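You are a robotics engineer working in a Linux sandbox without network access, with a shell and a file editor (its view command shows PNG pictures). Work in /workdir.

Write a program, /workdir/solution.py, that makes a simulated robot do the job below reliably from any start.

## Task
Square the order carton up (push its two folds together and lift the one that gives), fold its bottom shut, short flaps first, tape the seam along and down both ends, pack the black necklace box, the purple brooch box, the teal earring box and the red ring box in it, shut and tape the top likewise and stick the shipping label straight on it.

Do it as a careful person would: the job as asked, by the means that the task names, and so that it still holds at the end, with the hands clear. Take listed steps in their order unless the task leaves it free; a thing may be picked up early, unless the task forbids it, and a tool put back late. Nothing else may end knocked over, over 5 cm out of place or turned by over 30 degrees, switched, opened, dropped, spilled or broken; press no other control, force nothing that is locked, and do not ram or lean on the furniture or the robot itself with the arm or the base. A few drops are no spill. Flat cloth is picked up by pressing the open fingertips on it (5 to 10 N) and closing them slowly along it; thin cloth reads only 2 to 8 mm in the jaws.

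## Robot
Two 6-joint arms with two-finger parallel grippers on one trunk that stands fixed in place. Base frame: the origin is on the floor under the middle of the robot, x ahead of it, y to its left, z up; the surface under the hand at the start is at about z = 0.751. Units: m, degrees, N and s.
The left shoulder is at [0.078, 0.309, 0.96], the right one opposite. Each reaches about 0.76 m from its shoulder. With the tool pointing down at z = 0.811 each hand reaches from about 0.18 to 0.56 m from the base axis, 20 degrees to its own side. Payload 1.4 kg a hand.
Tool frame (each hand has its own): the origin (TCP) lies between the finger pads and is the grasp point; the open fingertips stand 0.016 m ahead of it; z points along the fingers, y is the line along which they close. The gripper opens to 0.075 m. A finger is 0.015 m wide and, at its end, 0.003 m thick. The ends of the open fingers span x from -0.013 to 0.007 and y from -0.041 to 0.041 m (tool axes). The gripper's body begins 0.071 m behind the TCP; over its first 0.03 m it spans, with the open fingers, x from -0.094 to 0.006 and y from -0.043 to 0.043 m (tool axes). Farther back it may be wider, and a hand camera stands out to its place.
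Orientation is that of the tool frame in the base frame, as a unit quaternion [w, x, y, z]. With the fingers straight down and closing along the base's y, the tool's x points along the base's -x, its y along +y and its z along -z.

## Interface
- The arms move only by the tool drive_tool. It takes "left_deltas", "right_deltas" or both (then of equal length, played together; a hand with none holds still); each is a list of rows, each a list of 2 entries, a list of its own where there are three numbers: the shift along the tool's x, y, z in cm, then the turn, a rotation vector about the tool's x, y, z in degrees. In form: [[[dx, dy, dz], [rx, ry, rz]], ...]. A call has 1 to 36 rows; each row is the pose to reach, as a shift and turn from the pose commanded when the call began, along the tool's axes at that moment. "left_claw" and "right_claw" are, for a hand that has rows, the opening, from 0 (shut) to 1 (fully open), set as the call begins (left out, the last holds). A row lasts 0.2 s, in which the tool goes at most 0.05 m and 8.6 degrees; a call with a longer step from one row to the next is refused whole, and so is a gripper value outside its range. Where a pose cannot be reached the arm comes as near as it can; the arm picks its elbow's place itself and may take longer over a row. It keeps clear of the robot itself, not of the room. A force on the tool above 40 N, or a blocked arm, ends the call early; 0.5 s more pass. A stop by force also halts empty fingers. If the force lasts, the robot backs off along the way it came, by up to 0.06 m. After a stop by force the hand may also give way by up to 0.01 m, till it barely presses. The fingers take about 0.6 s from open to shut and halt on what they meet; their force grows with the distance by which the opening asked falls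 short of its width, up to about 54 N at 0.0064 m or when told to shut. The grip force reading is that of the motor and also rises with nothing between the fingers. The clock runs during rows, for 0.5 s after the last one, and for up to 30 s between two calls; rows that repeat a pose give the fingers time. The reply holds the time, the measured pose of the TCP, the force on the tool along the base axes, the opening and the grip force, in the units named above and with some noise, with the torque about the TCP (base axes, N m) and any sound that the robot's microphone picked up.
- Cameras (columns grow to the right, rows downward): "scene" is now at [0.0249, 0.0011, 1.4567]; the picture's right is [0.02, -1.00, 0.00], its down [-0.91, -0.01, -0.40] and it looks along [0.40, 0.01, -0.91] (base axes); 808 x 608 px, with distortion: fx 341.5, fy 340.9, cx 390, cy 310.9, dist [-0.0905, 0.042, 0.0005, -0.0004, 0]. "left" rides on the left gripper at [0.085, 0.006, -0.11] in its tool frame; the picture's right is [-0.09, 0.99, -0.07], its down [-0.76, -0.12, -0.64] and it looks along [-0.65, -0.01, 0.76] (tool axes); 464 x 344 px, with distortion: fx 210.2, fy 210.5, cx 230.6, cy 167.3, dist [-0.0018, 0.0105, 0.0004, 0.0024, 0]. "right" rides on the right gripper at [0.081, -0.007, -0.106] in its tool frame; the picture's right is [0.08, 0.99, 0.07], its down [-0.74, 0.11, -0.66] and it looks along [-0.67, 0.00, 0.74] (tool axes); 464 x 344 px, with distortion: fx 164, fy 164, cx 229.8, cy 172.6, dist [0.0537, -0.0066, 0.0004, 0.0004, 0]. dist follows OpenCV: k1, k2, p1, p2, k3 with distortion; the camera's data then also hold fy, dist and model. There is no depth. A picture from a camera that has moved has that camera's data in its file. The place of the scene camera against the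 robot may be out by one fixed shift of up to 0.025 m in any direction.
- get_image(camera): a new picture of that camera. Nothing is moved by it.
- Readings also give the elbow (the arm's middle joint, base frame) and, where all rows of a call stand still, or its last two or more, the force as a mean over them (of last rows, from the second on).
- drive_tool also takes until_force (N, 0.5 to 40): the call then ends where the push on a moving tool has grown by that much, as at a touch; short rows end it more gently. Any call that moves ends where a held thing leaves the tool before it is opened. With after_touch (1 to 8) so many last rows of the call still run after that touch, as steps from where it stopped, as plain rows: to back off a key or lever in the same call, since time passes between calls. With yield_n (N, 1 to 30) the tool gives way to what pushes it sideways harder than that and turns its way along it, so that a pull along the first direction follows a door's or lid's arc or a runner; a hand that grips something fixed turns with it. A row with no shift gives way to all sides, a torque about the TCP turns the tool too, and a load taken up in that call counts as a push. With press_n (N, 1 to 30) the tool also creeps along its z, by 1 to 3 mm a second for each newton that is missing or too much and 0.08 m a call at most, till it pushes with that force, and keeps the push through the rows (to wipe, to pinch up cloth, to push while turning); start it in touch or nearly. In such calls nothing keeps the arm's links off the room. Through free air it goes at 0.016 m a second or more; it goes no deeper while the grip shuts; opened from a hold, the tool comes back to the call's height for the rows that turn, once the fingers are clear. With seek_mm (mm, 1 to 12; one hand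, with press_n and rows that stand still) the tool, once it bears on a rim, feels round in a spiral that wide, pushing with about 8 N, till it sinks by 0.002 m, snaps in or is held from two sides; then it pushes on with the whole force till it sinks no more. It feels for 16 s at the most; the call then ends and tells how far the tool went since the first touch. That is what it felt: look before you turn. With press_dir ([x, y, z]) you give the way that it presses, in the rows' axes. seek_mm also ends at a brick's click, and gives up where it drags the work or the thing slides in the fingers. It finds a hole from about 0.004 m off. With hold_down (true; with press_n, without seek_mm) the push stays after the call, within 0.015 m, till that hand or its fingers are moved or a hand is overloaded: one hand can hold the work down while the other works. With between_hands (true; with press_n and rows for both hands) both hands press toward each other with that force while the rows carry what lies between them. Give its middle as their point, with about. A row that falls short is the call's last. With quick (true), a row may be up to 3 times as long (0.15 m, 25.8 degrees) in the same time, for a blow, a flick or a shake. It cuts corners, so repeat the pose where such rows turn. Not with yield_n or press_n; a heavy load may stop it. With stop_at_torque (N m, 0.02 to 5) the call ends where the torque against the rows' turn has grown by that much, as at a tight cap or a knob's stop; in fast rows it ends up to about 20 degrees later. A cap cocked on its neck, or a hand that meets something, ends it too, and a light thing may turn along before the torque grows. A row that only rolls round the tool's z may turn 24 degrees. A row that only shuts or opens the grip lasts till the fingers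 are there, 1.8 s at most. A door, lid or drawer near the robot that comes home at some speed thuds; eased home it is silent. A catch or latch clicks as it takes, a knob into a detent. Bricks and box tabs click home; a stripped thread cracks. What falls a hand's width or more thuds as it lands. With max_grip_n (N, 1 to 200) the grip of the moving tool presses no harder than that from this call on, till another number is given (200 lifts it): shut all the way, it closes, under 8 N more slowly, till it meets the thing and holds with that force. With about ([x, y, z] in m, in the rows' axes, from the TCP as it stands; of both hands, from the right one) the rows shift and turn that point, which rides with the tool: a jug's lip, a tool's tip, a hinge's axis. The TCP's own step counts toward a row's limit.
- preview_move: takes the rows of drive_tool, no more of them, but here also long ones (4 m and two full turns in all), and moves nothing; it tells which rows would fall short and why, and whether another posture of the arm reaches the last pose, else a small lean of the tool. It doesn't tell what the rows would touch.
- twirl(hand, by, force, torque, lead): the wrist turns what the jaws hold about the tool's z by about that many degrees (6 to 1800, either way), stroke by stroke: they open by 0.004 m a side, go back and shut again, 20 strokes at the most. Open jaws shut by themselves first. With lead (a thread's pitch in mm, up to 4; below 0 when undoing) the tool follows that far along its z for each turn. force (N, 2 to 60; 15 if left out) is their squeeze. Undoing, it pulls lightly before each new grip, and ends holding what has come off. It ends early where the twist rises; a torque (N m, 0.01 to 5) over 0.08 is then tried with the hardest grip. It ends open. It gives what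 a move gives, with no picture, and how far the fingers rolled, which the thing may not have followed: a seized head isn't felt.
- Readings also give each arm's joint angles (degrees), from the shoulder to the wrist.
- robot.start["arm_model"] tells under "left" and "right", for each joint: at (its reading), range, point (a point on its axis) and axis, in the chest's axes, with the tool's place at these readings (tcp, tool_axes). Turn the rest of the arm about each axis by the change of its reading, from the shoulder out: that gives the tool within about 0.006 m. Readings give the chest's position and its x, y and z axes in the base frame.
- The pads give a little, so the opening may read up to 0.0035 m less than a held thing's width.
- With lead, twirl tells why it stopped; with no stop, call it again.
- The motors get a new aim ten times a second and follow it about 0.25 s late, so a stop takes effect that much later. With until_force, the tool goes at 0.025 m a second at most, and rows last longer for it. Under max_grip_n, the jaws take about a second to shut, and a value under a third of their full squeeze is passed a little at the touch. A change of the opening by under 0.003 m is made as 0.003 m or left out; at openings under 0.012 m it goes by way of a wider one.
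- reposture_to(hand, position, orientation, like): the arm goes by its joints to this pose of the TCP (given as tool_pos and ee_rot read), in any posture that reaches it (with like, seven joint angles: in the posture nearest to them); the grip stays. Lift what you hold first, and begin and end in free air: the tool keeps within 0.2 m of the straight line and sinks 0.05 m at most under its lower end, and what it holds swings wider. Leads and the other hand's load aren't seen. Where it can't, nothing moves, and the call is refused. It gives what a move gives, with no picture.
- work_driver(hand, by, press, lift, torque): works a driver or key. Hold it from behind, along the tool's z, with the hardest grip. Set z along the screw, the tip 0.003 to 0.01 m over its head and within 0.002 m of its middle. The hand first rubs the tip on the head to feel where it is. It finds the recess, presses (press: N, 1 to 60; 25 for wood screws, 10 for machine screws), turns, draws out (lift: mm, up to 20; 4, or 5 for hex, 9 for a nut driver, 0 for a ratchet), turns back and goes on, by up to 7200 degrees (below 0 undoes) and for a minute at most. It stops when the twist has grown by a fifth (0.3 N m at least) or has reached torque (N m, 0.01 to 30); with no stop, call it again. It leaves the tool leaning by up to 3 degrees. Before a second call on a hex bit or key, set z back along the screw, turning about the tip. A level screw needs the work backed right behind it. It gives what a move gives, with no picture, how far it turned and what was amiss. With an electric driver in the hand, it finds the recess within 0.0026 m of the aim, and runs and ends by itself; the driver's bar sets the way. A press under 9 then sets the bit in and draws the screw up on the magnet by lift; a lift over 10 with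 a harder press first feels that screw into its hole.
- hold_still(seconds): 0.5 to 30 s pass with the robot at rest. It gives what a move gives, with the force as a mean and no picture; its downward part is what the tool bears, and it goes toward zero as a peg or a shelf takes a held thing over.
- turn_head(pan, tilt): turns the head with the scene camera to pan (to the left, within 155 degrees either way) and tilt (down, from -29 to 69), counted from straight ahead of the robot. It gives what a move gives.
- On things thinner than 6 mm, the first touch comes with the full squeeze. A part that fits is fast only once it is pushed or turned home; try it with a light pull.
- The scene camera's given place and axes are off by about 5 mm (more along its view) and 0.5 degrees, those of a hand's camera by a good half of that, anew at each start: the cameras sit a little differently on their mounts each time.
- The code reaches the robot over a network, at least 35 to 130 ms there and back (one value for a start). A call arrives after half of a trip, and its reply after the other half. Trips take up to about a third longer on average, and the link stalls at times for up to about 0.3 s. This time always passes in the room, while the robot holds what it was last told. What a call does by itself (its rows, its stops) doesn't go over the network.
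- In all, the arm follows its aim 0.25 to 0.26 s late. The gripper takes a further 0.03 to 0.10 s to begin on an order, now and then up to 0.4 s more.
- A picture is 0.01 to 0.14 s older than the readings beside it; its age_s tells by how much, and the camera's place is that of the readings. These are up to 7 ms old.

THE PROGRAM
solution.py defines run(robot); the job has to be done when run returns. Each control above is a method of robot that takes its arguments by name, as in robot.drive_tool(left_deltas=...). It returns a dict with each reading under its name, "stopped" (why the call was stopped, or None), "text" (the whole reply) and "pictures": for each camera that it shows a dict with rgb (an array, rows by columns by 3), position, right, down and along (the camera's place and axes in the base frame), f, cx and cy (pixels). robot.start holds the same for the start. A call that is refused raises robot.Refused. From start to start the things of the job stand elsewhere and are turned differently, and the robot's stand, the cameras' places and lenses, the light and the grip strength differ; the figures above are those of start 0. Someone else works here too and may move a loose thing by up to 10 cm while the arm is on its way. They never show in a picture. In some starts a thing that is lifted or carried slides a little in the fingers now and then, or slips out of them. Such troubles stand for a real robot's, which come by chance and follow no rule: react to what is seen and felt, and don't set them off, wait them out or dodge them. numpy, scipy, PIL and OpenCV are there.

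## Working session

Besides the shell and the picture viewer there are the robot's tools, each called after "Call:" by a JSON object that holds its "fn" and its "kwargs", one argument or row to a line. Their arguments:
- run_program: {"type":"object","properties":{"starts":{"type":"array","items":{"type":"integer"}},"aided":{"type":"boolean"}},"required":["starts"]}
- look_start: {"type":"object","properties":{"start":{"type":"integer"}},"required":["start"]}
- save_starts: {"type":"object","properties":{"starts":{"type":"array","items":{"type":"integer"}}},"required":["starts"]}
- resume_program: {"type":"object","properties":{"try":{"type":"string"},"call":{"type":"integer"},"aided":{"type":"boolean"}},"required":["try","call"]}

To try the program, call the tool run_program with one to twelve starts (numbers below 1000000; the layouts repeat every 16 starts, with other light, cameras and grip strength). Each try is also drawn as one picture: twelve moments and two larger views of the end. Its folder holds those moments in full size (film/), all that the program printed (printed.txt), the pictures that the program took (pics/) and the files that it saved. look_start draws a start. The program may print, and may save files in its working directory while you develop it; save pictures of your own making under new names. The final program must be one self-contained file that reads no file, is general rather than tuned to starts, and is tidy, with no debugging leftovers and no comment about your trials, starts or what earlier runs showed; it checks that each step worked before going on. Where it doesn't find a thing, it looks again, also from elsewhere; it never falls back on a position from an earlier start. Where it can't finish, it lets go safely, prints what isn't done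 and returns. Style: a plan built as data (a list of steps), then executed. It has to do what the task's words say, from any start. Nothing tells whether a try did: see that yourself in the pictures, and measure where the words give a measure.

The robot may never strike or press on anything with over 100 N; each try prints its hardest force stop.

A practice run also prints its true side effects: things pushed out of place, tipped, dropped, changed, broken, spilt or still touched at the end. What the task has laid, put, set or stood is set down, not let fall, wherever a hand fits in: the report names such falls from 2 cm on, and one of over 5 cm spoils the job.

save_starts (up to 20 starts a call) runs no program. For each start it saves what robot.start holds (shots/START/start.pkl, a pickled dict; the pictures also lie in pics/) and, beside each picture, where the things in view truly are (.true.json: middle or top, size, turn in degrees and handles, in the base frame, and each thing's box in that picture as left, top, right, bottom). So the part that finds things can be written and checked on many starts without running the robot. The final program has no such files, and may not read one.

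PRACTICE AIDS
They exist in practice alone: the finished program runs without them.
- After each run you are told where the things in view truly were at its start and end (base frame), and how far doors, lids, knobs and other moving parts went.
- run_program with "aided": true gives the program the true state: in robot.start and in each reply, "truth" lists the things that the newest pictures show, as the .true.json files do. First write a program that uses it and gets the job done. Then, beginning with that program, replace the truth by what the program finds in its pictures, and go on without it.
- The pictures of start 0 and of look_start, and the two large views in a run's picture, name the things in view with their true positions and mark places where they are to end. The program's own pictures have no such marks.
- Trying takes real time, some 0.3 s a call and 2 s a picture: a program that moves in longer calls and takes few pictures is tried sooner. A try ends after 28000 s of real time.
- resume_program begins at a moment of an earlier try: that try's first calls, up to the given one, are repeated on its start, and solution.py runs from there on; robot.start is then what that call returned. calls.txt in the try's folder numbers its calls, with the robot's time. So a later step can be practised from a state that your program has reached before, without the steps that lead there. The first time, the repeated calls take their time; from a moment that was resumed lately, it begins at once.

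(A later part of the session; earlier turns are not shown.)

```bash
cd /workdir && cat dev/cam.py dev/calib.py dev/room.py
```

```text
class View:
    """One picture with its lens and its place."""

    def __init__(self, pic):
        self.rgb = np.ascontiguousarray(pic["rgb"], np.uint8)
        self.p = np.array(pic["position"], float)
        u, _, vt = np.linalg.svd(np.column_stack([pic["right"], pic["down"], pic["along"]]))
        self.R = u @ vt
        self.given = self.p, self.R
        self.f = np.array([pic["f"], pic.get("fy", pic["f"])], float)
        self.c = np.array([pic["cx"], pic["cy"]], float)
        self.dist = np.array(pic.get("dist", np.zeros(5)), float)

    def project(self, points):
        """Pixels of points; those behind or far beside the camera land far outside the picture."""
        local = (np.asarray(points, float) - self.p) @ self.R
        depth = np.maximum(local[..., 2], 1e-3)
        x, y = local[..., 0] / depth, local[..., 1] / depth
        k1, k2, p1, p2, k3 = self.dist
        r2 = np.minimum(x * x + y * y, 3.5)
        s = 1 + r2 * (k1 + r2 * (k2 + r2 * k3))
        a, b = np.clip(x, -2, 2), np.clip(y, -2, 2)
        return np.stack([x * s + 2 * p1 * a * b + p2 * (r2 + 2 * a * a),
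                         y * s + p1 * (r2 + 2 * b * b) + 2 * p2 * a * b], -1) * self.f + self.c

    def rays(self, pixels):
        pixels = np.asarray(pixels, float)
        K = np.array([[self.f[0], 0, self.c[0]], [0, self.f[1], self.c[1]], [0, 0, 1]])
        n = cv2.undistortPointsIter(pixels.reshape(-1, 1, 2), K, self.dist, None, None, (cv2.TERM_CRITERIA_COUNT, 25, 0))
        return (np.c_[n.reshape(-1, 2), np.ones(len(n))] @ self.R.T).reshape(pixels.shape[:-1] + (3,))

    def on_level(self, pixels, z):
        d = self.rays(pixels)
        return self.p + d * ((z - self.p[2]) / d[..., 2:])

    def inside(self, pixels, border=2):
        h, w = self.rgb.shape[:2]
        return ((pixels[..., 0] >= border) & (pixels[..., 0] < w - 1 - border)
                & (pixels[..., 1] >= border) & (pixels[..., 1] < h - 1 - border))


def sample(image, pixels):
    """Image values between the pixels."""
    grid = np.asarray(pixels, np.float32)
    flat = grid.reshape(-1, grid.shape[-2], 2)
    return cv2.remap(image, flat, None, cv2.INTER_LINEAR, borderMode=cv2.BORDER_REPLICATE).reshape(grid.shape[:-1] + image.shape[2:])


def colour_planes(view):
    """The picture as lightness and two colour differences, which shadows change little."""
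    if not hasattr(view, "planes"):
        r, g, b = np.log(cv2.GaussianBlur(view.rgb.astype(np.float32), (0, 0), 0.6) + 12).transpose(2, 0, 1)
        view.planes = np.dstack([0.3 * r + 0.5 * g + 0.2 * b, r - g, (r + g) / 2 - b])
    return view.planes


def strung(segments, counts=None, spacing=0.005):
    """Points along segments (n x 2 x 3), their directions, and how many each segment got."""
    segments = np.asarray(segments, float)
    runs = segments[:, 1] - segments[:, 0]
    lengths = np.linalg.norm(runs, axis=1)
    if counts is None:
        counts = np.maximum(1, np.round(lengths / spacing)).astype(int)
    owner = np.repeat(np.arange(len(counts)), counts)
    share = (np.arange(len(owner)) - np.repeat(np.cumsum(counts) - counts, counts) + 0.5) / counts[owner]
    return segments[owner, 0] + share[:, None] * runs[owner], (runs / lengths[:, None])[owner], counts


def edge_profile(view, points, directions, reach, mix):
    """How sharply the picture changes across the expected edges, within reach pixels of them."""
    pixels = view.project(points)
    along = view.project(points + 1e-4 * directions) - pixels
    along /= np.linalg.norm(along, axis=1, keepdims=True) + 1e-12
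    normal = along[:, ::-1] * [1, -1]
    offsets = np.arange(-reach - 1, reach + 1.1, 0.5)
    strip = pixels[:, None] + offsets[:, None] * normal[:, None]
    values = sum(sample(colour_planes(view), strip + s * along[:, None]) for s in (-1.2, 0, 1.2)) / 3
    return pixels, normal, offsets[2:-2], np.linalg.norm((values[:, 4:] - values[:, :-4]) * mix, axis=2)


def fit_edges(views, model, x, spread, reaches=(6, 4, 3, 2, 2), seen=None, mix=(1, 2, 2), faint=0.05, spacing=0.005):
    """Move a wire model onto the pictures' edges.

    model(x, view) gives the segments, seen(x, view, points) which points of them show.
    Returns the parameters and the share of visible points that lie on an edge.
    """
    x, spread = np.array(x, float), np.array(spread, float)
    first, share = x.copy(), 0.0
    for reach in reaches:
        slopes, misses, weights = [], [], []
        for view in views:
            points, directions, counts = strung(model(x, view), spacing=spacing)
            pixels, normal, offsets, strength = edge_profile(view, points, directions, reach, mix)
            rows = np.arange(len(points))
            inner = strength[:, 1:-1]
            peaks = np.where((inner >= strength[:, :-2]) & (inner >= strength[:, 2:]), inner, 0)
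            k = (np.sqrt(peaks) * np.exp(-0.5 * (offsets[1:-1] / reach) ** 2)).argmax(1)
            low, top, high = strength[rows, k], strength[rows, k + 1], strength[rows, k + 2]
            shown = view.inside(pixels) & (seen(x, view, points) if seen else True)
            moved = [view.project(strung(model(x + 0.01 * e, view), counts)[0]) - pixels for e in np.diag(spread)]
            slopes.append(100 * np.sum(np.array(moved) * normal, 2).T[shown])
            misses.append((offsets[k + 1] + np.clip(0.25 * (high - low) / (2 * top - low - high + 1e-9), -0.25, 0.25))[shown])
            weights.append(np.clip(peaks[rows, k] / faint - 1, 0, 1)[shown])
        slope, miss, weight = np.vstack(slopes), np.concatenate(misses), np.concatenate(weights)
        step = np.zeros(len(x))
        for scale in (reach, reach / 2, reach / 3, reach / 4):
            w = weight / (1 + ((miss - slope @ step) / scale) ** 2) ** 2 / 2
            step = np.linalg.solve((slope.T * w) @ slope + np.eye(len(x)), (slope.T * w) @ miss - (x - first) / spread)
        x += step * spread
        share = float(np.sum(weight * (np.abs(miss - slope @ step) < 1)) / max(len(miss), 12))
    return x, share


# ---------------------------------------------------------------- self-calibration

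MIRROR = np.array([-1, 1, 1, 1, -1, -1])
SURVEY = np.array([[15, 25, 66, 80, 6, 6], [-17, 25, 55, 82, 14, -60], [8, 8, 98, 52, -12, -80],
                   [27, -15, 138, 20, -22, -23], [37, -4, 116, 35, -29, 15], [11, 38, 58, 82, -2, 87],
                   [-14, 12, 100, 42, 35, 80], [-32, 0, 142, 4, 59, 50], [-32, 0, 108, 45, 32, -20]], float)
ASIDE = np.array([-70.0, 8, 90, 75, 0, 0])


def both(q):
    return {"left": q * MIRROR, "right": q}


def features(view):
    """Directions (camera axes) and descriptors of the picture's spots, the gripper left out."""
    spots, words = cv2.SIFT_create(1500, contrastThreshold=0.015).detectAndCompute(cv2.cvtColor(view.rgb, cv2.COLOR_RGB2GRAY), None)
    rays = view.rays(np.array([s.pt for s in spots]) - 0.25)
    rays /= np.linalg.norm(rays, axis=1, keepdims=True)
    return rays @ view.R, np.sqrt(words / words.sum(1, keepdims=True))


def skew(a, b, base):
    """Angle by which two rays from the ends of a base line miss each other."""
    spread = np.sum(np.cross(a, base) ** 2 + np.cross(b, base) ** 2, -1)
    return np.sum(np.cross(a, b) * base, -1) / np.sqrt(spread + 1e-12)


def match_views(views):
    found = [features(v) for v in views]
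    pairs = []
    for i, j in zip(*np.triu_indices(len(views), 1)):
        alike = found[i][1] @ found[j][1].T
        own, other = np.arange(len(alike)), alike.argmax(1)
        best, mutual = alike[own, other].copy(), alike.argmax(0)[other] == own
        alike[own, other] = 0
        keep = mutual & (1 - best < 0.65 * (1 - alike.max(1)))
        a, b = found[i][0][keep], found[j][0][other[keep]]
        ra, rb, base = a @ views[i].R.T, b @ views[j].R.T, unit(views[j].p - views[i].p)
        keep = (np.abs(skew(ra, rb, base)) < 0.1) & (ra @ base > rb @ base - 0.1)
        if views[i].camera == views[j].camera:
            keep &= np.linalg.norm(a - b, axis=1) > 0.02
        if keep.sum() > 3:
            pairs.append(np.c_[np.tile([i, j], (keep.sum(), 1)), a[keep], b[keep]])
    pairs = np.vstack(pairs)
    return pairs[:, 0].astype(int), pairs[:, 1].astype(int), pairs[:, 2:5], pairs[:, 5:]


def calibrate(rig, views):
    """Find the joints' zero errors and the cameras' seats that make all pictures agree.

    Returns the points of the room that the pictures have in common.
    """
    i, j, a, b = match_views(views)
    seat = [0.002] * 3 + [0.25] * 3
    zero = [0.4, 0.4, 0.4, 2.5, 2.5, 3.0]
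    spread = np.array(zero + seat + zero + seat + [0.01] * 3 + [0.6] * 3 + [0.003] * 6)
    slack = np.tile([0.0004] * 3 + [0.07] * 3, len(views))
    shared, size = len(spread), len(spread) + len(slack)

    def places(x):
        errors = (x[:shared] * spread).reshape(6, 6)
        for k, h in enumerate(HANDS):
            rig.arm[h].set_errors(errors[2 * k], errors[5, 3 * k:3 * k + 3])
            rig.mount[h] = errors[2 * k + 1]
        rig.mount["scene"] = errors[4]
        for v in views:
            rig.correct(v)
        return np.array([np.r_[v.p, rotvec(v.R @ v.given[1].T)] for v in views]) + (x[shared:] * slack).reshape(-1, 6)

    given = np.array([v.given[1] for v in views])

    def lines(first, second):
        return (np.einsum("nij,nj->ni", (from_rotvec(first[:, 3:]) @ given)[i], a),
                np.einsum("nij,nj->ni", (from_rotvec(second[:, 3:]) @ given)[j], b), second[j, :3] - first[i, :3])

    x, nudges = np.zeros(size), 1e-5 * np.eye(6)
    cells = np.repeat(np.arange(len(i)), 12), (np.c_[i, j].repeat(6, 1) * 6 + np.arange(12) % 6).ravel()
    for k, scale in enumerate([0.05, 0.03, 0.03, 0.02, 0.012, 0.008, 0.005, 0.005, 0.003, 0.003] + [0.002] * 20):
        if k in (0, 10):
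            moved = np.stack([(places(x + 0.01 * e) - places(x - 0.01 * e)).ravel() / 0.02 for e in np.eye(size)[:shared]], 1)
            chain = np.c_[moved, np.diag(slack)]
        at = places(x)
        miss = skew(*lines(at, at))
        slope = np.stack([skew(*lines(at + e, at)) for e in nudges] + [skew(*lines(at, at + e)) for e in nudges], 1)
        weight = 1 / (1 + (miss / scale) ** 2) / scale
        slope = csr_matrix((((slope - miss[:, None]) * 1e5 * weight[:, None]).ravel(), cells), shape=(len(i), len(slack)))
        x -= np.linalg.solve(chain.T @ (slope.T @ slope).toarray() @ chain + np.eye(size), chain.T @ (slope.T @ (weight * miss)) + x)
    at = places(x)
    rig.debug = x[shared:].reshape(-1, 6), slope, at
    ra, rb, base = lines(at, at)
    across = np.cross(ra, rb)
    good = (np.abs(skew(ra, rb, base)) < 0.003) & (np.linalg.norm(across, axis=1) > 0.3)
    reach = np.sum(np.cross(base, rb) * across, 1) / (np.sum(across ** 2, 1) + 1e-12)
    return (at[i, :3] + ra * reach[:, None])[good & (reach > 0.1)]


def table_height(points):
    """The level at which most points near the robot lie."""
    z = points[(points[:, 0] > 0.2) & (points[:, 0] < 0.75) & (np.abs(points[:, 1]) < 0.6), 2]
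    levels = np.arange(0.725, 0.775, 0.0002)
    return levels[np.exp(-0.5 * ((z[:, None] - levels) / 0.0012) ** 2).sum(0).argmax()]


def survey(rig):
    views = []
    rig.take(rig.robot.turn_head(pan=-12, tilt=58))
    for q in SURVEY:
        rig.swing(both(q))
        rig.take(rig.robot.hold_still(seconds=0.5))
        views += [rig.look(h) for h in HANDS]
    rig.swing(both(ASIDE))
    views.append(rig.look("scene"))
    return views, calibrate(rig, views)


def backdrop(points):
    """The leaflet's slanted plane, behind which the table's machines stand, as a block."""
    points = points[(points[:, 2] > table_height(points) + 0.03) & (points[:, 0] > 0.55)]
    dice, best = np.random.default_rng(0), []
    for _ in range(300):
        a, b, c = dice.choice(points, 3, replace=False)
        normal = cross(b - a, c - a)
        best = max(best, points[np.abs((points - a) @ normal) < 0.005 * np.linalg.norm(normal)], key=len)
    normal = np.linalg.svd(best - best.mean(0), full_matrices=False)[2][2]
    R = frame(Z - normal[2] * normal, x=normal * np.sign(normal[0]))
    return block(best.mean(0) + 0.19 * R[:, 0], R, [0.4, 3, 0.8])


# ---------------------------------------------------------------- shapes and clearances

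TABLE_DEPTH = 0.478


def block(centre, axes, size):
    """A box as one row of numbers: middle, axes, half sizes."""
    return np.r_[centre, np.ravel(axes), np.asarray(size) / 2]


def distances(points, blocks):
    """Distance of each point from the nearest block; below zero inside one."""
    axes = blocks[:, 3:12].reshape(-1, 3, 3)
    over = np.abs(points @ axes - np.einsum("ni,nij->nj", blocks[:, :3], axes)[:, None]) - blocks[:, None, 12:]
    outside = np.maximum(over, 0)
    return (np.sqrt(np.einsum("nmi,nmi->nm", outside, outside)) + np.minimum(over.max(2), 0)).min(0)


def skin(sections, spacing=0.011):
    """Points on a body given by its sections (z, x from, x to, y from, y to)."""
    points = []
    for a, b in zip(sections, sections[1:]):
        for z, x0, x1, y0, y1 in np.linspace(a, b, math.ceil(np.abs(np.subtract(a, b)).max() / spacing) + 1):
            xs, ys = (np.linspace(lo, hi, math.ceil((hi - lo) / spacing) + 1) for lo, hi in ((x0, x1), (y0, y1)))
            points += [(x, y, z) for x in xs for y in ys if x in (x0, x1) or y in (y0, y1)]
    return np.unique(np.round(points, 5), axis=0)


FINGER = skin([(0.015, -0.008, 0.007, 0, 0.003), (0, -0.02, 0.007, 0, 0.006), (-0.02, -0.04, 0.007, 0, 0.012),
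               (-0.038, -0.06, 0.007, 0, 0.021), (-0.052, -0.095, 0.007, 0, 0.03)])
PALM = skin([(-0.057, -0.095, 0.007, -0.045, 0.045), (-0.085, -0.095, 0.007, -0.045, 0.045)], 0.016)
KNOBS = np.array([(-0.044, 0, z, 0.031) for z in (-0.1, -0.125, -0.15, -0.175)]
                 + [(x, 0, -0.122, 0.012) for x in (0, 0.02, 0.04, 0.06)] + [(0.095, 0, -0.123, 0.021)])


def hand_balls(pose, gap):
    """The gripper and its camera as balls (x, y, z, radius)."""
    finger = FINGER + [0, gap / 2, 0]
    points = np.vstack([finger, finger * [1, -1, 1], PALM])
    balls = np.vstack([np.c_[points, np.zeros(len(points))], KNOBS])
    balls[:, :3] = balls[:, :3] @ pose[1].T + pose[0]
    return balls


def link_balls(kin, q):
    """Upper arm, forearm and wrist as balls."""
    shoulder, elbow, pitch, wrist, _, _ = kin.links(q)
    across = turn(Z, q[0])[:, 1]
    corner = elbow + 0.06 * turn(across, kin.BEND - 90) @ unit(pitch - elbow)
    motor = wrist + 0.063 * cross(wrist - pitch, across) / kin.WRIST
    return np.vstack([np.linspace(np.r_[a, ra], np.r_[b, rb], n) for a, ra, b, rb, n in (
        ((shoulder + elbow) / 2, 0.04, elbow, 0.05, 4), (corner, 0.045, pitch, 0.04, 8), (pitch, 0.042, motor, 0.032, 3),
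        (wrist, 0.032, motor, 0.032, 3), (motor, 0.032, motor + (pitch - wrist) * 0.6, 0.036, 2))])


def filled(blocks, spacing=0.025):
    """Points all over some blocks."""
    points = []
    for b in blocks:
        grid = np.meshgrid(*(np.linspace(-h, h, math.ceil(2 * h / spacing) + 1) if h > 0.002 else [0] for h in b[12:]))
        points.append(b[:3] + np.reshape(grid, (3, -1)).T @ b[3:12].reshape(3, 3).T)
    return np.vstack(points)


def tune(cost, usual, spread, rounds=7, batch=30):
    """The values near the usual ones for which a cost is least, and that cost."""
    usual, spread = np.array(usual, float), np.array(spread, float)
    dice = np.random.default_rng(0)
    tried = [(cost(usual), np.zeros(len(usual)))]
    width = np.full(len(usual), 1.2)
    for k in range(rounds if tried[0][0] > 0.02 else 0):
        for _ in range(batch if k else 2 * batch):
            x = tried[dice.integers(min(len(tried), 4)) if k else 0][1] + width * dice.standard_normal(len(usual))
            if k == 0 or 0.1 * x @ x < tried[3][0]:
                tried.append((cost(usual + x * spread) + 0.1 * x @ x, x))
        tried.sort(key=lambda t: t[0])
        width = 0.4 * width + 0.4 * np.std([x for _, x in tried[:6]], 0)
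    total, x = tried[0]
    return usual + x * spread, total - 0.1 * x @ x


class Room:
    """What stands around, and moves that keep clear of it."""

    def __init__(self, rig, level):
        self.rig, self.level = rig, level
        self.things = {"table": [block([0.9, 0, level - 0.1], np.eye(3), [1.6, 3, 0.2])],
                       "robot": [block([0.035, 0, 0.85], np.eye(3), [0.25, 0.87, 0.106]),
                                 block([-0.04, 0, 1.2], np.eye(3), [0.08, 0.08, 0.62]),
                                 block([0.02, 0, 1.46], np.eye(3), [0.14, 0.16, 0.12])]}
        self.load, self.taken_at = {h: np.zeros((0, 3)) for h in HANDS}, {}

    def blocks(self, skip=()):
        return np.vstack([b for name, b in self.things.items() if name not in skip])

    def space(self, points, name):
        """How far some points of a thing lie from the void before the table and from all other things, taken to reach far down."""
        blocks, (back,) = self.blocks([name, "table"]), self.things["back"]
        blocks[:, [2, 14]] += [-0.1, 0.1]
        normal = back[3:12:3]
        before = ((back[:3] - points * [1, 1, 0] - self.level * Z) @ normal - back[12]) / np.hypot(*normal[:2])
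        return np.minimum(distances(points.reshape(-1, 3), blocks).reshape(before.shape), TABLE_DEPTH + 0.025 - before)

    def carry(self, hand, name):
        """From now on a thing rides with a hand."""
        p, R = self.taken_at[hand] = self.rig.arm[hand].pose
        self.load[hand] = (filled(self.things.pop(name)) - p) @ R

    def drop(self, hand):
        self.load[hand] = np.zeros((0, 3))
        self.taken_at.pop(hand, None)

    def balls(self, hand, q, gap=None):
        arm = self.rig.arm[hand]
        p, R = pose = arm.true_pose(q, 0)
        load = self.load[hand] @ R.T + p
        return np.vstack([link_balls(arm.kin, q + arm.zero) + np.r_[arm.shift, 0], np.c_[load, np.zeros(len(load))],
                          hand_balls(pose, arm.gap if gap is None else gap)])

    @staticmethod
    def between(a, b):
        """Clearance between two arms, beyond what the robot itself insists on."""
        a, b = (s[(s[:, 3] > 0) | (np.arange(len(s)) % 3 == 0)] for s in (a, b))
        ra, rb = (s[:, 3] + 0.03 * (s[:, 3] >= 0.04) for s in (a, b))
        return (cdist(a[:, :3], b[:, :3]) - ra[:, None] - rb).min() - 0.012

    def other(self, hand):
        hand = HANDS[1 - HANDS.index(hand)]
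        return self.balls(hand, self.rig.arm[hand].want)

    def squeeze(self, poses, gap, blocks, want=0.02, snug=None):
        """How awkward some hands' poses are: 0 with room and reach to spare, about 4 with none.

        The whole arm should keep `want` from the blocks; `snug` ones may be near the fingertips.
        """
        cost, shapes = 0.0, []
        for hand, pose in poses.items():
            arm = self.rig.arm[hand]
            spare = arm.margin(pose)
            cost += 4 * max(0, 1 - spare / 12) ** 2
            if spare <= 0:
                cost += 8
                continue
            balls = self.balls(hand, arm.joints(pose), gap[hand] if isinstance(gap, dict) else gap)
            shapes.append(balls)
            cost += 4 * max(0, 1 - (distances(balls[:, :3], blocks) - balls[:, 3]).min() / want) ** 2
            if snug is not None:
                behind = np.clip(np.abs((balls[:, :3] - pose[0]) @ pose[1][:, 2] - TIP[2]) / 4 - 0.007, -0.005, 0.012)
                cost += 4 * max(0, (behind + balls[:, 3] - distances(balls[:, :3], snug)).max() / 0.012) ** 2
        if len(shapes) == 2:
            cost += 4 * max(0, 1 - self.between(*shapes) / 0.025) ** 2
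        return cost

    def route(self, hand, goal, gap, want=0.03):
        """Joint angles to pass on a clear way to the goal; where no wide way is found, on a narrow one."""
        arm, blocks, other = self.rig.arm[hand], self.blocks(), self.other(hand)

        def clearance(q):
            balls = self.balls(hand, q, gap)
            return min((distances(balls[:, :3], blocks) - balls[:, 3]).min(), self.between(balls, other))

        def length(a, b):
            return np.linalg.norm((a - b) * [0.008, 0.008, 0.007, 0.0045, 0.0035, 0.0025])

        ends = [(q, clearance(q) - 0.003) for q in (arm.want, goal)]

        def clear(a, b):
            n = 2 + int(length(a, b) / 0.025)
            for s in sorted(np.arange(1, n + 1), key=lambda i: -(i & -i) - n * (i == n)):
                q = a + (b - a) * s / n
                if clearance(q) < min(want, *(c + 3 * want * length(q, e) for e, c in ends)):
                    return False
            return True

        if clear(arm.want, goal):
            return [goal]
        dice = np.random.default_rng(0)
        trees = [[arm.want]], [[goal]]
        for tree in trees:
            p, R = arm.true_pose(tree[0][0], 0)
            for up in (0.03, 0.07, 0.12):
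                if arm.margin((p + up * Z, R)) > 1 and clear(tree[-1][-1], arm.joints((p + up * Z, R))):
                    tree.append(tree[-1] + [arm.joints((p + up * Z, R))])
        found = [a + b[::-1] for a, b in product(*trees) if clear(a[-1], b[-1])]
        for k in range(0 if found else 600):
            q = arm.want + dice.random() * (goal - arm.want) + [0, -8, -4, 0, 0, 0]
            q = np.clip(q + dice.standard_normal(6) * min(12 + k / 8, 35), arm.kin.LOW + 10, arm.kin.HIGH - 10)
            links = []
            for tree in trees:
                near = min(tree, key=lambda chain: length(chain[-1], q) + 0.05 * len(chain))
                for stop in (q, near[-1] + (q - near[-1]) * min(0.5, 0.08 / length(q, near[-1]))):
                    if stop[2] > 20 and clear(near[-1], stop):
                        tree.append(near + [stop])
                        links += [tree[-1]] if stop is q else []
                        break
            if len(links) == 2:
                found.append(links[0] + links[1][-2::-1])
                if len(found) == 5:
                    break
        if not found:
            check(want > 0.01, f"the {hand} arm finds no clear way")
            return self.route(hand, goal, gap, 0.005)
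        return min(found, key=lambda chain: sum(map(length, chain, chain[1:])))[1:]

    def go(self, hand, goal, claw=None):
        """Through free air to a pose or to joint angles."""
        arm = self.rig.arm[hand]
        goal = arm.joints(goal) if isinstance(goal, tuple) else np.array(goal, float)
        gap = max(arm.gap, FULL_GAP * (claw or 0))
        for _ in range(2):
            step = 0.035 if len(self.load[hand]) else 0.05
            if not self.rig.swing({hand: self.route(hand, goal, gap)}, {} if claw is None else {hand: claw}, step):
                return
        raise Trouble(f"the {hand} arm was stopped on its way")


# ---------------------------------------------------------------- the things of the job

LENGTH, WIDTH, DEPTH, FLAP, CARD = 0.21, 0.145, 0.095, 0.073, 0.003
LABEL, FEEDER = (0.114, 0.076, 0.0), (0.118, 0.12, 0.075)
BOXES = {"black necklace box": (0.125, 0.042, 0.028), "purple brooch box": (0.085, 0.054, 0.032),
         "teal earring box": (0.07, 0.05, 0.03), "red ring box": (0.048, 0.048, 0.04)}


class Block:
    """A box, the label or its feeder."""

    def __init__(self, p, R, size):
        self.p, self.R, self.size = np.array(p, float), R, np.array(size)

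    def blocks(self):
        return np.array([block(self.p, self.R, self.size)])


class Carton:
    """The carton's place and shape.

    Its x runs along the long walls and its z toward the end being worked on (end 0).
    Sides 0 and 2 are the long ones. Flap angles count inward from straight on.
    """

    def __init__(self, p, R, skew=90.0, flaps=0.0):
        self.p, self.R, self.skew = np.array(p, float), R, skew
        self.flaps = np.zeros((2, 4)) + flaps

    @property
    def place(self):
        return np.array([*self.p[:2], bearing(self.R[:, 0])])

    @property
    def lid(self):
        """The middle of the shut flaps' upper face."""
        return self.p + (DEPTH / 2 + 0.002) * Z

    def moved(self, x, y, yaw):
        return Carton([x, y, self.p[2]], turn(Z, yaw - bearing(self.R[:, 0])) @ self.R, self.skew, self.flaps)

    def folded(self, *angles):
        return Carton(self.p, self.R, self.skew, [angles, self.flaps[1]])

    def sheared(self, skew):
        """With the walls at another angle, side 0 staying where it is."""
        new = Carton(self.p, self.R, skew, self.flaps)
        return Carton(self.p + self.corners()[0] - new.corners()[0], self.R, skew, self.flaps)

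    def corners(self):
        """The middles of the four creases between the walls; 0 and 2 are the two folds."""
        u, d = self.R[:, 0] * LENGTH / 2, self.R @ turn(Z, self.skew)[:, 0] * WIDTH / 2
        return self.p + np.array([-u - d, u - d, u + d, d - u])

    def side(self, i):
        """The middle of a wall's inner face, the way it runs and the way out."""
        corners = self.corners()
        a, b = corners[i % 4], corners[(i + 1) % 4]
        along = unit(b - a)
        return (a + b) / 2, along, cross(along, self.R[:, 2])

    def hinge(self, i, end=0):
        middle, _, out = self.side(i)
        return middle + out * CARD / 2 + self.R[:, 2] * (1 - 2 * end) * (DEPTH / 2 - 0.0035 * (i % 2))

    def flap(self, i, end=0, angle=None):
        """The way from a flap's hinge to its free edge, and the way its outer face looks."""
        a = math.radians(self.flaps[end, i] if angle is None else angle)
        up, out = self.R[:, 2] * (1 - 2 * end), self.side(i)[2]
        return up * math.cos(a) - out * math.sin(a), up * math.sin(a) + out * math.cos(a)

    def blocks(self):
        """Four walls, the four flaps of end 0, the four of end 1."""
        walls, flaps = [], [[], []]
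        for i in range(4):
            middle, along, out = self.side(i)
            span = (LENGTH, WIDTH)[i % 2]
            walls.append(block(middle + out * CARD / 2, np.c_[along, self.R[:, 2], out], [span, DEPTH - 0.007 * (i % 2), CARD]))
            for end in (0, 1):
                run, face = self.flap(i, end)
                flaps[end].append(block(self.hinge(i, end) + run * FLAP / 2, np.c_[along, run, face], [span - 0.005, FLAP, CARD]))
        return np.array(walls + flaps[0] + flaps[1])


class Gun:
    """The tape gun. Its origin is the middle of the roll; x runs from the handle to the nose, z to the hub."""

    ROLLER, TEETH, HANDLE = np.array([0.1025, -0.0585, 0]), np.array([0.093, -0.033, 0]), np.array([-0.125, -0.025, 0])
    HUB, GROOVE = np.array([0, 0, 0.025]), 0.035

    def __init__(self, p, R):
        self.p, self.R = p, R

    def at(self, local):
        return self.p + local @ self.R.T

    def blocks(self):
        return np.array([block(self.at(self.HANDLE), self.R, [0.135, 0.024, 0.04]),
                         block(self.at([0.072, -0.035, 0]), self.R @ turn(Z, -38), [0.1, 0.034, 0.058])]
                        + [block(self.p, self.R @ turn(Z, a), [0.105, 0.052, 0.058]) for a in (0, 45, 90, 135)])
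```

```bash
cd /workdir && cat dev/job.py dev/sight_gun.py dev/truesight.py dev/main.py dev/drive.py
```

```text
# ---------------------------------------------------------------- the job's state and common moves

DOWN = frame(-Z, x=-X)
LEVEL = np.array([1.0, 1.0, 0.0])
NONE = np.zeros(3)
PARK = {"left": np.array([25.0, 0, 95, 70, 0, 0]), "right": np.array([-45.0, 0, 95, 70, 0, 0])}
LIFT = np.array([0.0, -9, 0, 9, 0, 0])

# The carton's places (x, y, yaw) at which both arms have the most reach to spare.
FOR_SQUARING, FOR_THE_BOTTOM = (0.395, -0.165, -96), (0.42, -0.195, -49)
FOR_PACKING, FOR_THE_TOP = (0.415, -0.32, -83), (0.458, -0.21, -48)


def bearing(v):
    return math.degrees(math.atan2(v[1], v[0]))


def other_hand(hand):
    return HANDS[1 - HANDS.index(hand)]


def raised(pose, by):
    return pose[0] + by * Z, pose[1]


def backed(pose, by):
    return pose[0] - by * pose[1][:, 2], pose[1]


def leaning(way, pitch):
    """Axes of a hand that points down and, by some degrees, along a level direction."""
    return turn(cross(way, Z), pitch) @ frame(-Z, x=-way)


def touch(point, toward, R, gap=0.0):
    """The pose in which the fingertips' foremost corner in a direction lies at a point."""
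    n = np.tanh(8 * toward @ R)
    return point - R @ [0.0075 * n[0] - 0.0005, (gap / 2 + 0.003) * n[1], TIP[2]], R


class Job:
    """The robot, what it knows of the room, and the moves that all steps share."""

    def __init__(self, robot):
        self.rig = Rig(robot)
        self.arm = self.rig.arm
        self.room = self.carton = self.gun_home = self.held = None
        self.things, self.tries = {}, 0

    def move(self, goals, **options):
        """Straight moves, given as poses by hand or as a list of such."""
        if isinstance(goals, list):
            goals = {h: [g[h] for g in goals] for h in goals[0]}
        push = {h: self.arm[h].push for h in goals}
        stopped = self.rig.line(goals, **options)
        if stopped and "left the tool" in stopped and not any(len(self.room.load[h]) for h in goals):
            push.update(options.get("push", {}))
            goals, push = ({h: v[-1] if isinstance(v, list) else v for h, v in by_hand.items()} for by_hand in (goals, push))
            stopped = self.rig.line(goals, **{**options, "push": push})
        check(not stopped, f"a move was stopped ({stopped})")

    def go(self, hand, goal, gap=None):
        self.room.go(hand, goal, None if gap is None else gap / FULL_GAP)

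    def jaws(self, hands, gap, **options):
        self.rig.grip({h: gap / FULL_GAP for h in ([hands] if isinstance(hands, str) else hands)}, **options)

    def bear(self, **forces):
        """Change what the hands push with, where they are."""
        self.move({h: self.arm[h].aim for h in forces}, rest=2, push=forces)

    def park(self, *hands):
        for hand in hands or HANDS:
            if np.abs(self.arm[hand].want - PARK[hand]).max() > 3:
                self.go(hand, PARK[hand])

    def heard(self, sound):
        return sound in self.rig.reply["text"].partition("heard")[2].partition("\n")[0]

    def expect(self, carton):
        self.carton = carton
        self.room.things["carton"] = carton.blocks()
        return carton

    def note(self, name, thing):
        self.things[name] = thing
        self.room.things[name] = thing.blocks()
        return thing

    def crowding(self, thing, name="carton", want=0.03):
        """How near a thing would come to the others: 0 with room to spare, 4 in touch."""
        shell = filled(thing.blocks(), 0.04)
        return 4 * max(0, 1 - self.room.space(np.vstack([shell, shell + (thing.p - shell) * LEVEL / 2]), name).min() / want) ** 2


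def circle(radius, z, n=90):
    """Points round the z axis; given several radii, rows of points along spokes."""
    a = np.linspace(0, 2 * math.pi, n, endpoint=False)
    x, y = np.multiply.outer(np.cos(a), radius), np.multiply.outer(np.sin(a), radius)
    return np.stack([x, y, np.full(x.shape, z)], -1)


def redness(view):
    return colour_planes(view) @ np.float32([0, 1, -0.6])


def hub_contrast(view, red, gun):
    """How much redder the picture is on the gun's hub than round it."""
    spokes = view.project(gun.at(circle(np.array([0.032, 0.039]), Gun.HUB[2], 40)))
    spokes = spokes[view.inside(spokes).all(1)]
    return np.mean(sample(red, spokes) @ [1, -1]) if len(spokes) > 8 else 0.0


def fit_hub(view, model, x, spread):
    """Move a model gun onto the dark groove round its hub. Returns it and how far the groove is from round."""
    red = cv2.GaussianBlur(view.rgb[..., 0].astype(np.float32), (0, 0), 0.7)
    for reach in (0.004, 0.003):
        spokes = view.project(model(x).at(circle(Gun.GROOVE + np.linspace(-reach, reach, 61), Gun.HUB[2], 180)))
        spokes = spokes[view.inside(spokes, 4).all(1)]
        if len(spokes) < 30:
            return model(x), 1.0
        light = sample(red, spokes)
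        dark = np.maximum(1e-3, (0.6 * np.minimum(light[:, 0], light[:, -1]) + 0.4 * light.min(1))[:, None] - light)
        rays = view.rays((spokes * dark[..., None]).sum(1) / dark.sum(1)[:, None])

        def misses(x):
            gun = model(x)
            eye, d = (view.p - gun.at(Gun.HUB)) @ gun.R, rays @ gun.R
            return np.linalg.norm(eye - d * (eye[2] / d[:, 2:]), axis=1) - Gun.GROOVE

        x = least_squares(lambda y: np.r_[misses(y) / 0.0001, 0.3 * y / spread], x, x_scale=spread, loss="soft_l1").x
    return model(x), np.median(np.abs(misses(x)))


def see_held_gun(job):
    """The gun's place in the right hand's axes."""
    view = job.rig.look("right")
    (p, R), red = view.tool, redness(view)

    def model(x):
        S = R @ GUN_GRASP[1].T
        return Gun(p + S @ (x[:3] - GUN_GRASP[0]), S @ turn(Y, x[3]))

    guesses = [np.array([a, 0, c, 0]) / 1000 for a in range(-18, 19, 2) for c in range(-39, 28, 3)]
    gun, miss = fit_hub(view, model, max(guesses, key=lambda x: hub_contrast(view, red, model(x))), np.array([0.01, 0.004, 0.015, 6]))
    log('  held', np.round(1000 * ((gun.p - p) @ R @ GUN_GRASP[1].T + GUN_GRASP[0]), 1), rotvec(GUN_GRASP[1] @ R.T @ gun.R), '%.3f mm' % (1000 * miss), '%.2f' % hub_contrast(view, red, gun))
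    check(miss < 0.0003 and hub_contrast(view, red, gun) > 0.2, "the tape gun is not in the hand")
    job.held = Gun((gun.p - p) @ R, R.T @ gun.R)
    return job.held

def is_dry(job): return hasattr(type(getattr(job.rig.robot, '_r', job.rig.robot)), 'DRY')
def t_carton(job):
    c = true_carton(job.rig, 'bottom')
    if c.R[2, 2] < -0.7: c = true_carton(job.rig, 'top')
    if c.R[2, 2] > 0.7 and job.carton and c.R[:, 0] @ job.carton.R[:, 0] < 0: c = Carton(c.p, c.R @ turn(Z, 180), c.skew, c.flaps[:, [2, 3, 0, 1]])
    return c
def t_block(name, size, dyaw=90):
    t = TRUTH[name]; return Block(np.array(t['centre']) + OFF, turn(Z, t['yaw'] + dyaw), size)
def see_carton(job, **k):
    job.rig.look('scene')
    if is_dry(job) and job.carton: return job.carton
    c = t_carton(job)
    log('  carton', c.p, '%.1f' % bearing(c.R[:, 0]), 'up %.2f' % c.R[2, 2], c.skew, c.flaps[0], c.flaps[1])
    return job.expect(c)
def see_gun(job, camera='scene'):
    job.rig.look(camera); return job.note('gun', true_gun())
_shg = see_held_gun
def see_held_gun(job):
    if not is_dry(job): return _shg(job)
    job.held = Gun(-GUN_GRASP[1].T @ GUN_GRASP[0], GUN_GRASP[1].T); return job.held
def see_box(job, name, hand='scene'):
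    job.rig.look(hand)
    return job.things[name] if is_dry(job) else job.note(name, t_block(name, BOXES[name]))
def is_packed(job, name):
    job.rig.look('right'); t = TRUTH[name]; d = (np.array(t['centre']) + OFF - job.carton.p) @ job.carton.R
    log('  packed', name, _i(1000 * d), 'yaw %.0f' % ((t['yaw'] + 180 - bearing(job.carton.R[:, 0])) % 180 - 90), t['tilt'])
    return (np.abs(d) < [0.1, 0.07, 0.04]).all()
def see_label(job):
    job.rig.look('scene'); return job.note('label', t_block('shipping label', LABEL))
def see_held_label(job, tip, way):
    job.rig.look('scene')
    if is_dry(job): return tip + way * 0.088, bearing(way)
    t = TRUTH['shipping label']; yaw = (t['yaw'] + 90 - bearing(way) + 90) % 180 - 90 + bearing(way)
    return np.array(t['centre']) + OFF + turn(Z, yaw) @ turn(Y, t['tilt']) @ X * 0.057, yaw
def furnish(job, z0, points):
    job.room = Room(job.rig, z0); job.things = {}
    for name in BOXES: job.note(name, t_block(name, BOXES[name]))
    label = job.note('label', t_block('shipping label', LABEL)); way = label.R[:, 0] * np.sign(label.R[0, 0])
    f = job.note('feeder', Block(label.p + 0.026 * way - 0.0375 * Z, label.R, FEEDER))
    job.room.things['back'] = [backdrop(points)]
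    job.gun_home = job.note('gun', true_gun())
    job.expect(t_carton(job))
def look_around(job):
    views, points = survey(job.rig); furnish(job, table_height(points), points); job.park()


# ---------------------------------------------------------------- the plan


def place_carton(job, usual):
    """Bring the standing carton to its usual place, or as far round the right shoulder from there as it takes to be free."""
    shoulder = job.arm["right"].kin.base * LEVEL
    places = {swing: shoulder + turn(Z, swing) @ (usual - shoulder) + swing * Z for swing in range(-12, 25, 2)}
    shift_carton(job, places[min(places, key=lambda swing: job.crowding(job.carton.moved(*places[swing]), want=0.04) + abs(swing) / 40)])


def check_shut(job):
    check(see_carton(job, flaps=True).flaps[0].min() > 84, "the tape does not hold the flaps")


def let_go(job):
    """After trouble: put back what is held and take the hands off everything."""
    rig, room = job.rig, job.room
    for hand in ("right", "left"):
        arm, taken_at = job.arm[hand], room.taken_at.get(hand)
        with suppress(Trouble, rig.robot.Refused):
            job.bear(**{hand: NONE})
        with suppress(Trouble, rig.robot.Refused):
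            if taken_at:
                rig.swing({hand: arm.want + LIFT}, step=0.015)
                job.go(hand, raised(taken_at, 0.06))
                job.move({hand: taken_at}, step=0.012)
        room.drop(hand)
        arm.weight, arm.at = 0.0, TIP
        with suppress(Trouble, rig.robot.Refused):
            job.jaws(hand, arm.gap + 0.015, max_grip_n=200)
            rig.swing({hand: arm.want + LIFT}, step=0.02)
    for hand in ("right", "left", "right"):
        with suppress(Trouble, rig.robot.Refused):
            job.park(hand)


SHUTTING = [trap_short_flaps, fold_long_flaps, take_gun, tape_seam, put_gun_back, check_shut]
PLAN = [("find the things", [look_around, make_room]),
        ("open the flat carton", [place_flat_carton, open_carton]),
        ("square the carton up", [stand_carton_up, square_carton]),
        ("shut and tape its bottom", [partial(fold_short_flaps, usual=TUCKING), partial(place_carton, usual=FOR_THE_BOTTOM), *SHUTTING]),
        ("turn it over", [turn_carton_over]),
        *((f"pack the {name}", [partial(place_carton, usual=FOR_PACKING), partial(pack_box, name=name)]) for name in BOXES),
        ("shut and tape its top", [partial(place_carton, usual=FOR_THE_TOP), partial(fold_short_flaps, usual=BENDING), *SHUTTING]),
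        ("stick the shipping label on it", [stick_label]),
        ("leave the tape gun as it lay", [straighten_gun])]

def enc(v):
    if isinstance(v, (Block, Carton, Gun)): return ('$', type(v).__name__, v.__dict__)
    return {k: enc(w) for k, w in v.items()} if isinstance(v, dict) else v
def dec(v):
    if isinstance(v, tuple) and len(v) == 3 and isinstance(v[0], str) and v[0] == '$':
        o = object.__new__(globals()[v[1]]); o.__dict__.update(v[2]); return o
    return {k: dec(w) for k, w in v.items()} if isinstance(v, dict) else v
def mark(job, name, at=None):
    checkpoint(job.rig, name, z0=job.room.level, at=at, job=enc({k: v for k, v in job.__dict__.items() if k not in ('rig', 'arm', 'room')}), room={k: v for k, v in job.room.__dict__.items() if k != 'rig'})
def resumed(robot, run, n, base=None):
    g, ex = restore(robot, run, n, base); job = Job(g.robot); job.rig = g; job.arm = g.arm
    if 'job' not in ex: furnish(job, ex['z0'], ex['points']); return job, (0, 1)
    job.__dict__.update(dec(ex['job'])); job.room = Room(g, ex['z0']); job.room.__dict__.update(ex['room'])
    if 'boxes' in job.__dict__: job.things = dict(job.__dict__.pop('boxes'), gun=job.__dict__.pop('gun'))
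    return job, ex['at']
WATCH = {}
def watch(job):
    play = job.rig.play
    def low(k, v):
        if v < WATCH.get(k, (9e9,))[0]:
            f = sys._getframe(2)
            while f.f_code.co_name in ('line', 'swing', 'move', 'go', 'bear', 'park', 'roll', 'lay', 'lift', 'carry', 'fold'): f = f.f_back
            WATCH[k] = v, f.f_lineno
    def watched(paths, *a, **k):
        room = job.room; n = max(map(len, paths.values()))
        for i in range(n - 1, -1, -2):
            q = {h: paths[h][min(i, len(paths[h]) - 1)] if h in paths else job.arm[h].want for h in HANDS}; balls = {h: room.balls(h, q[h]) for h in HANDS}
            low('arms', 1000 * min(room.between(link_balls(job.arm[h].kin, q[h]), balls[other_hand(h)]) for h in HANDS))
            for h in paths:
                A = job.arm[h]; low(h[0] + 'm', 2.5 * A.margin(A.true_pose(q[h], 0))); b = balls[h]
                for name, t in room.things.items():
                    if name not in ('carton', 'table') and distances(A.true_pose(q[h], 0)[0][None], np.array(t))[0] > 0.012: low(h[0] + '>' + name[:5], 1000 * (distances(b[:, :3], np.array(t)) - b[:, 3]).min())
        return play(paths, *a, **k)
    job.rig.play = watched
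def watched(limit=9):
    s = ' '.join('%s%.0f@%d' % (k, v / (2.5 if k[1:] == 'm' else 1), n) for k, (v, n) in WATCH.items() if v < limit); WATCH.clear(); return s
def drive(job, at=(0, 0), until=(99, 0), tries=1):
    import traceback
    for k, (what, actions) in enumerate(PLAN):
        for job.tries in range(tries if k >= at[0] else 0):
            try:
                for i, action in enumerate(actions):
                    if (k, i) < at and not job.tries: continue
                    if (k, i) >= until: return
                    name = getattr(action, 'func', action).__name__; t = time.process_time(); log('>>', k, i, name); action(job)
                    if w := watched(): log('   WATCH', w)
                    mark(job, '%s %.1f s' % (name, time.process_time() - t), (k, i + 1))
                break
            except (Trouble, job.rig.robot.Refused) as e:
                log('TROUBLE', name, e, [f.lineno for f in traceback.extract_tb(e.__traceback__)][1:3], traceback.extract_tb(e.__traceback__)[1].line[:90]); print('TROUBLE', name, e) if _LOG else None
                if _LOG: job.rig.look('scene')
                if job.tries == tries - 1: return
                let_go(job); see_carton(job); see_gun(job)
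    log('ALL DONE'); print('ALL DONE') if _LOG else None
def run(robot):
    if hasattr(type(robot), 'DRY') and not RESUME:
        n = int(sys.argv[1]) % 16 if len(sys.argv) > 1 else 3; job, at = resumed(robot, (60 + n // 8, 16 + n), 42)
    elif RESUME: job, at = resumed(robot, *RESUME)
    else: job, at = Job(Counted(robot)), (0, 0); note_truth(robot.start)
    if is_dry(job): watch(job)
    drive(job, AT or at, UNTIL, TRIES)
    if not is_dry(job):
        log('>> end'); let_go(job); job.rig.swing(both(np.array([-100., -20, 60, 0, 0, 0])))
    bye(job.rig)
RESUME, AT, UNTIL, TRIES = None, None, (99, 0), 1
```

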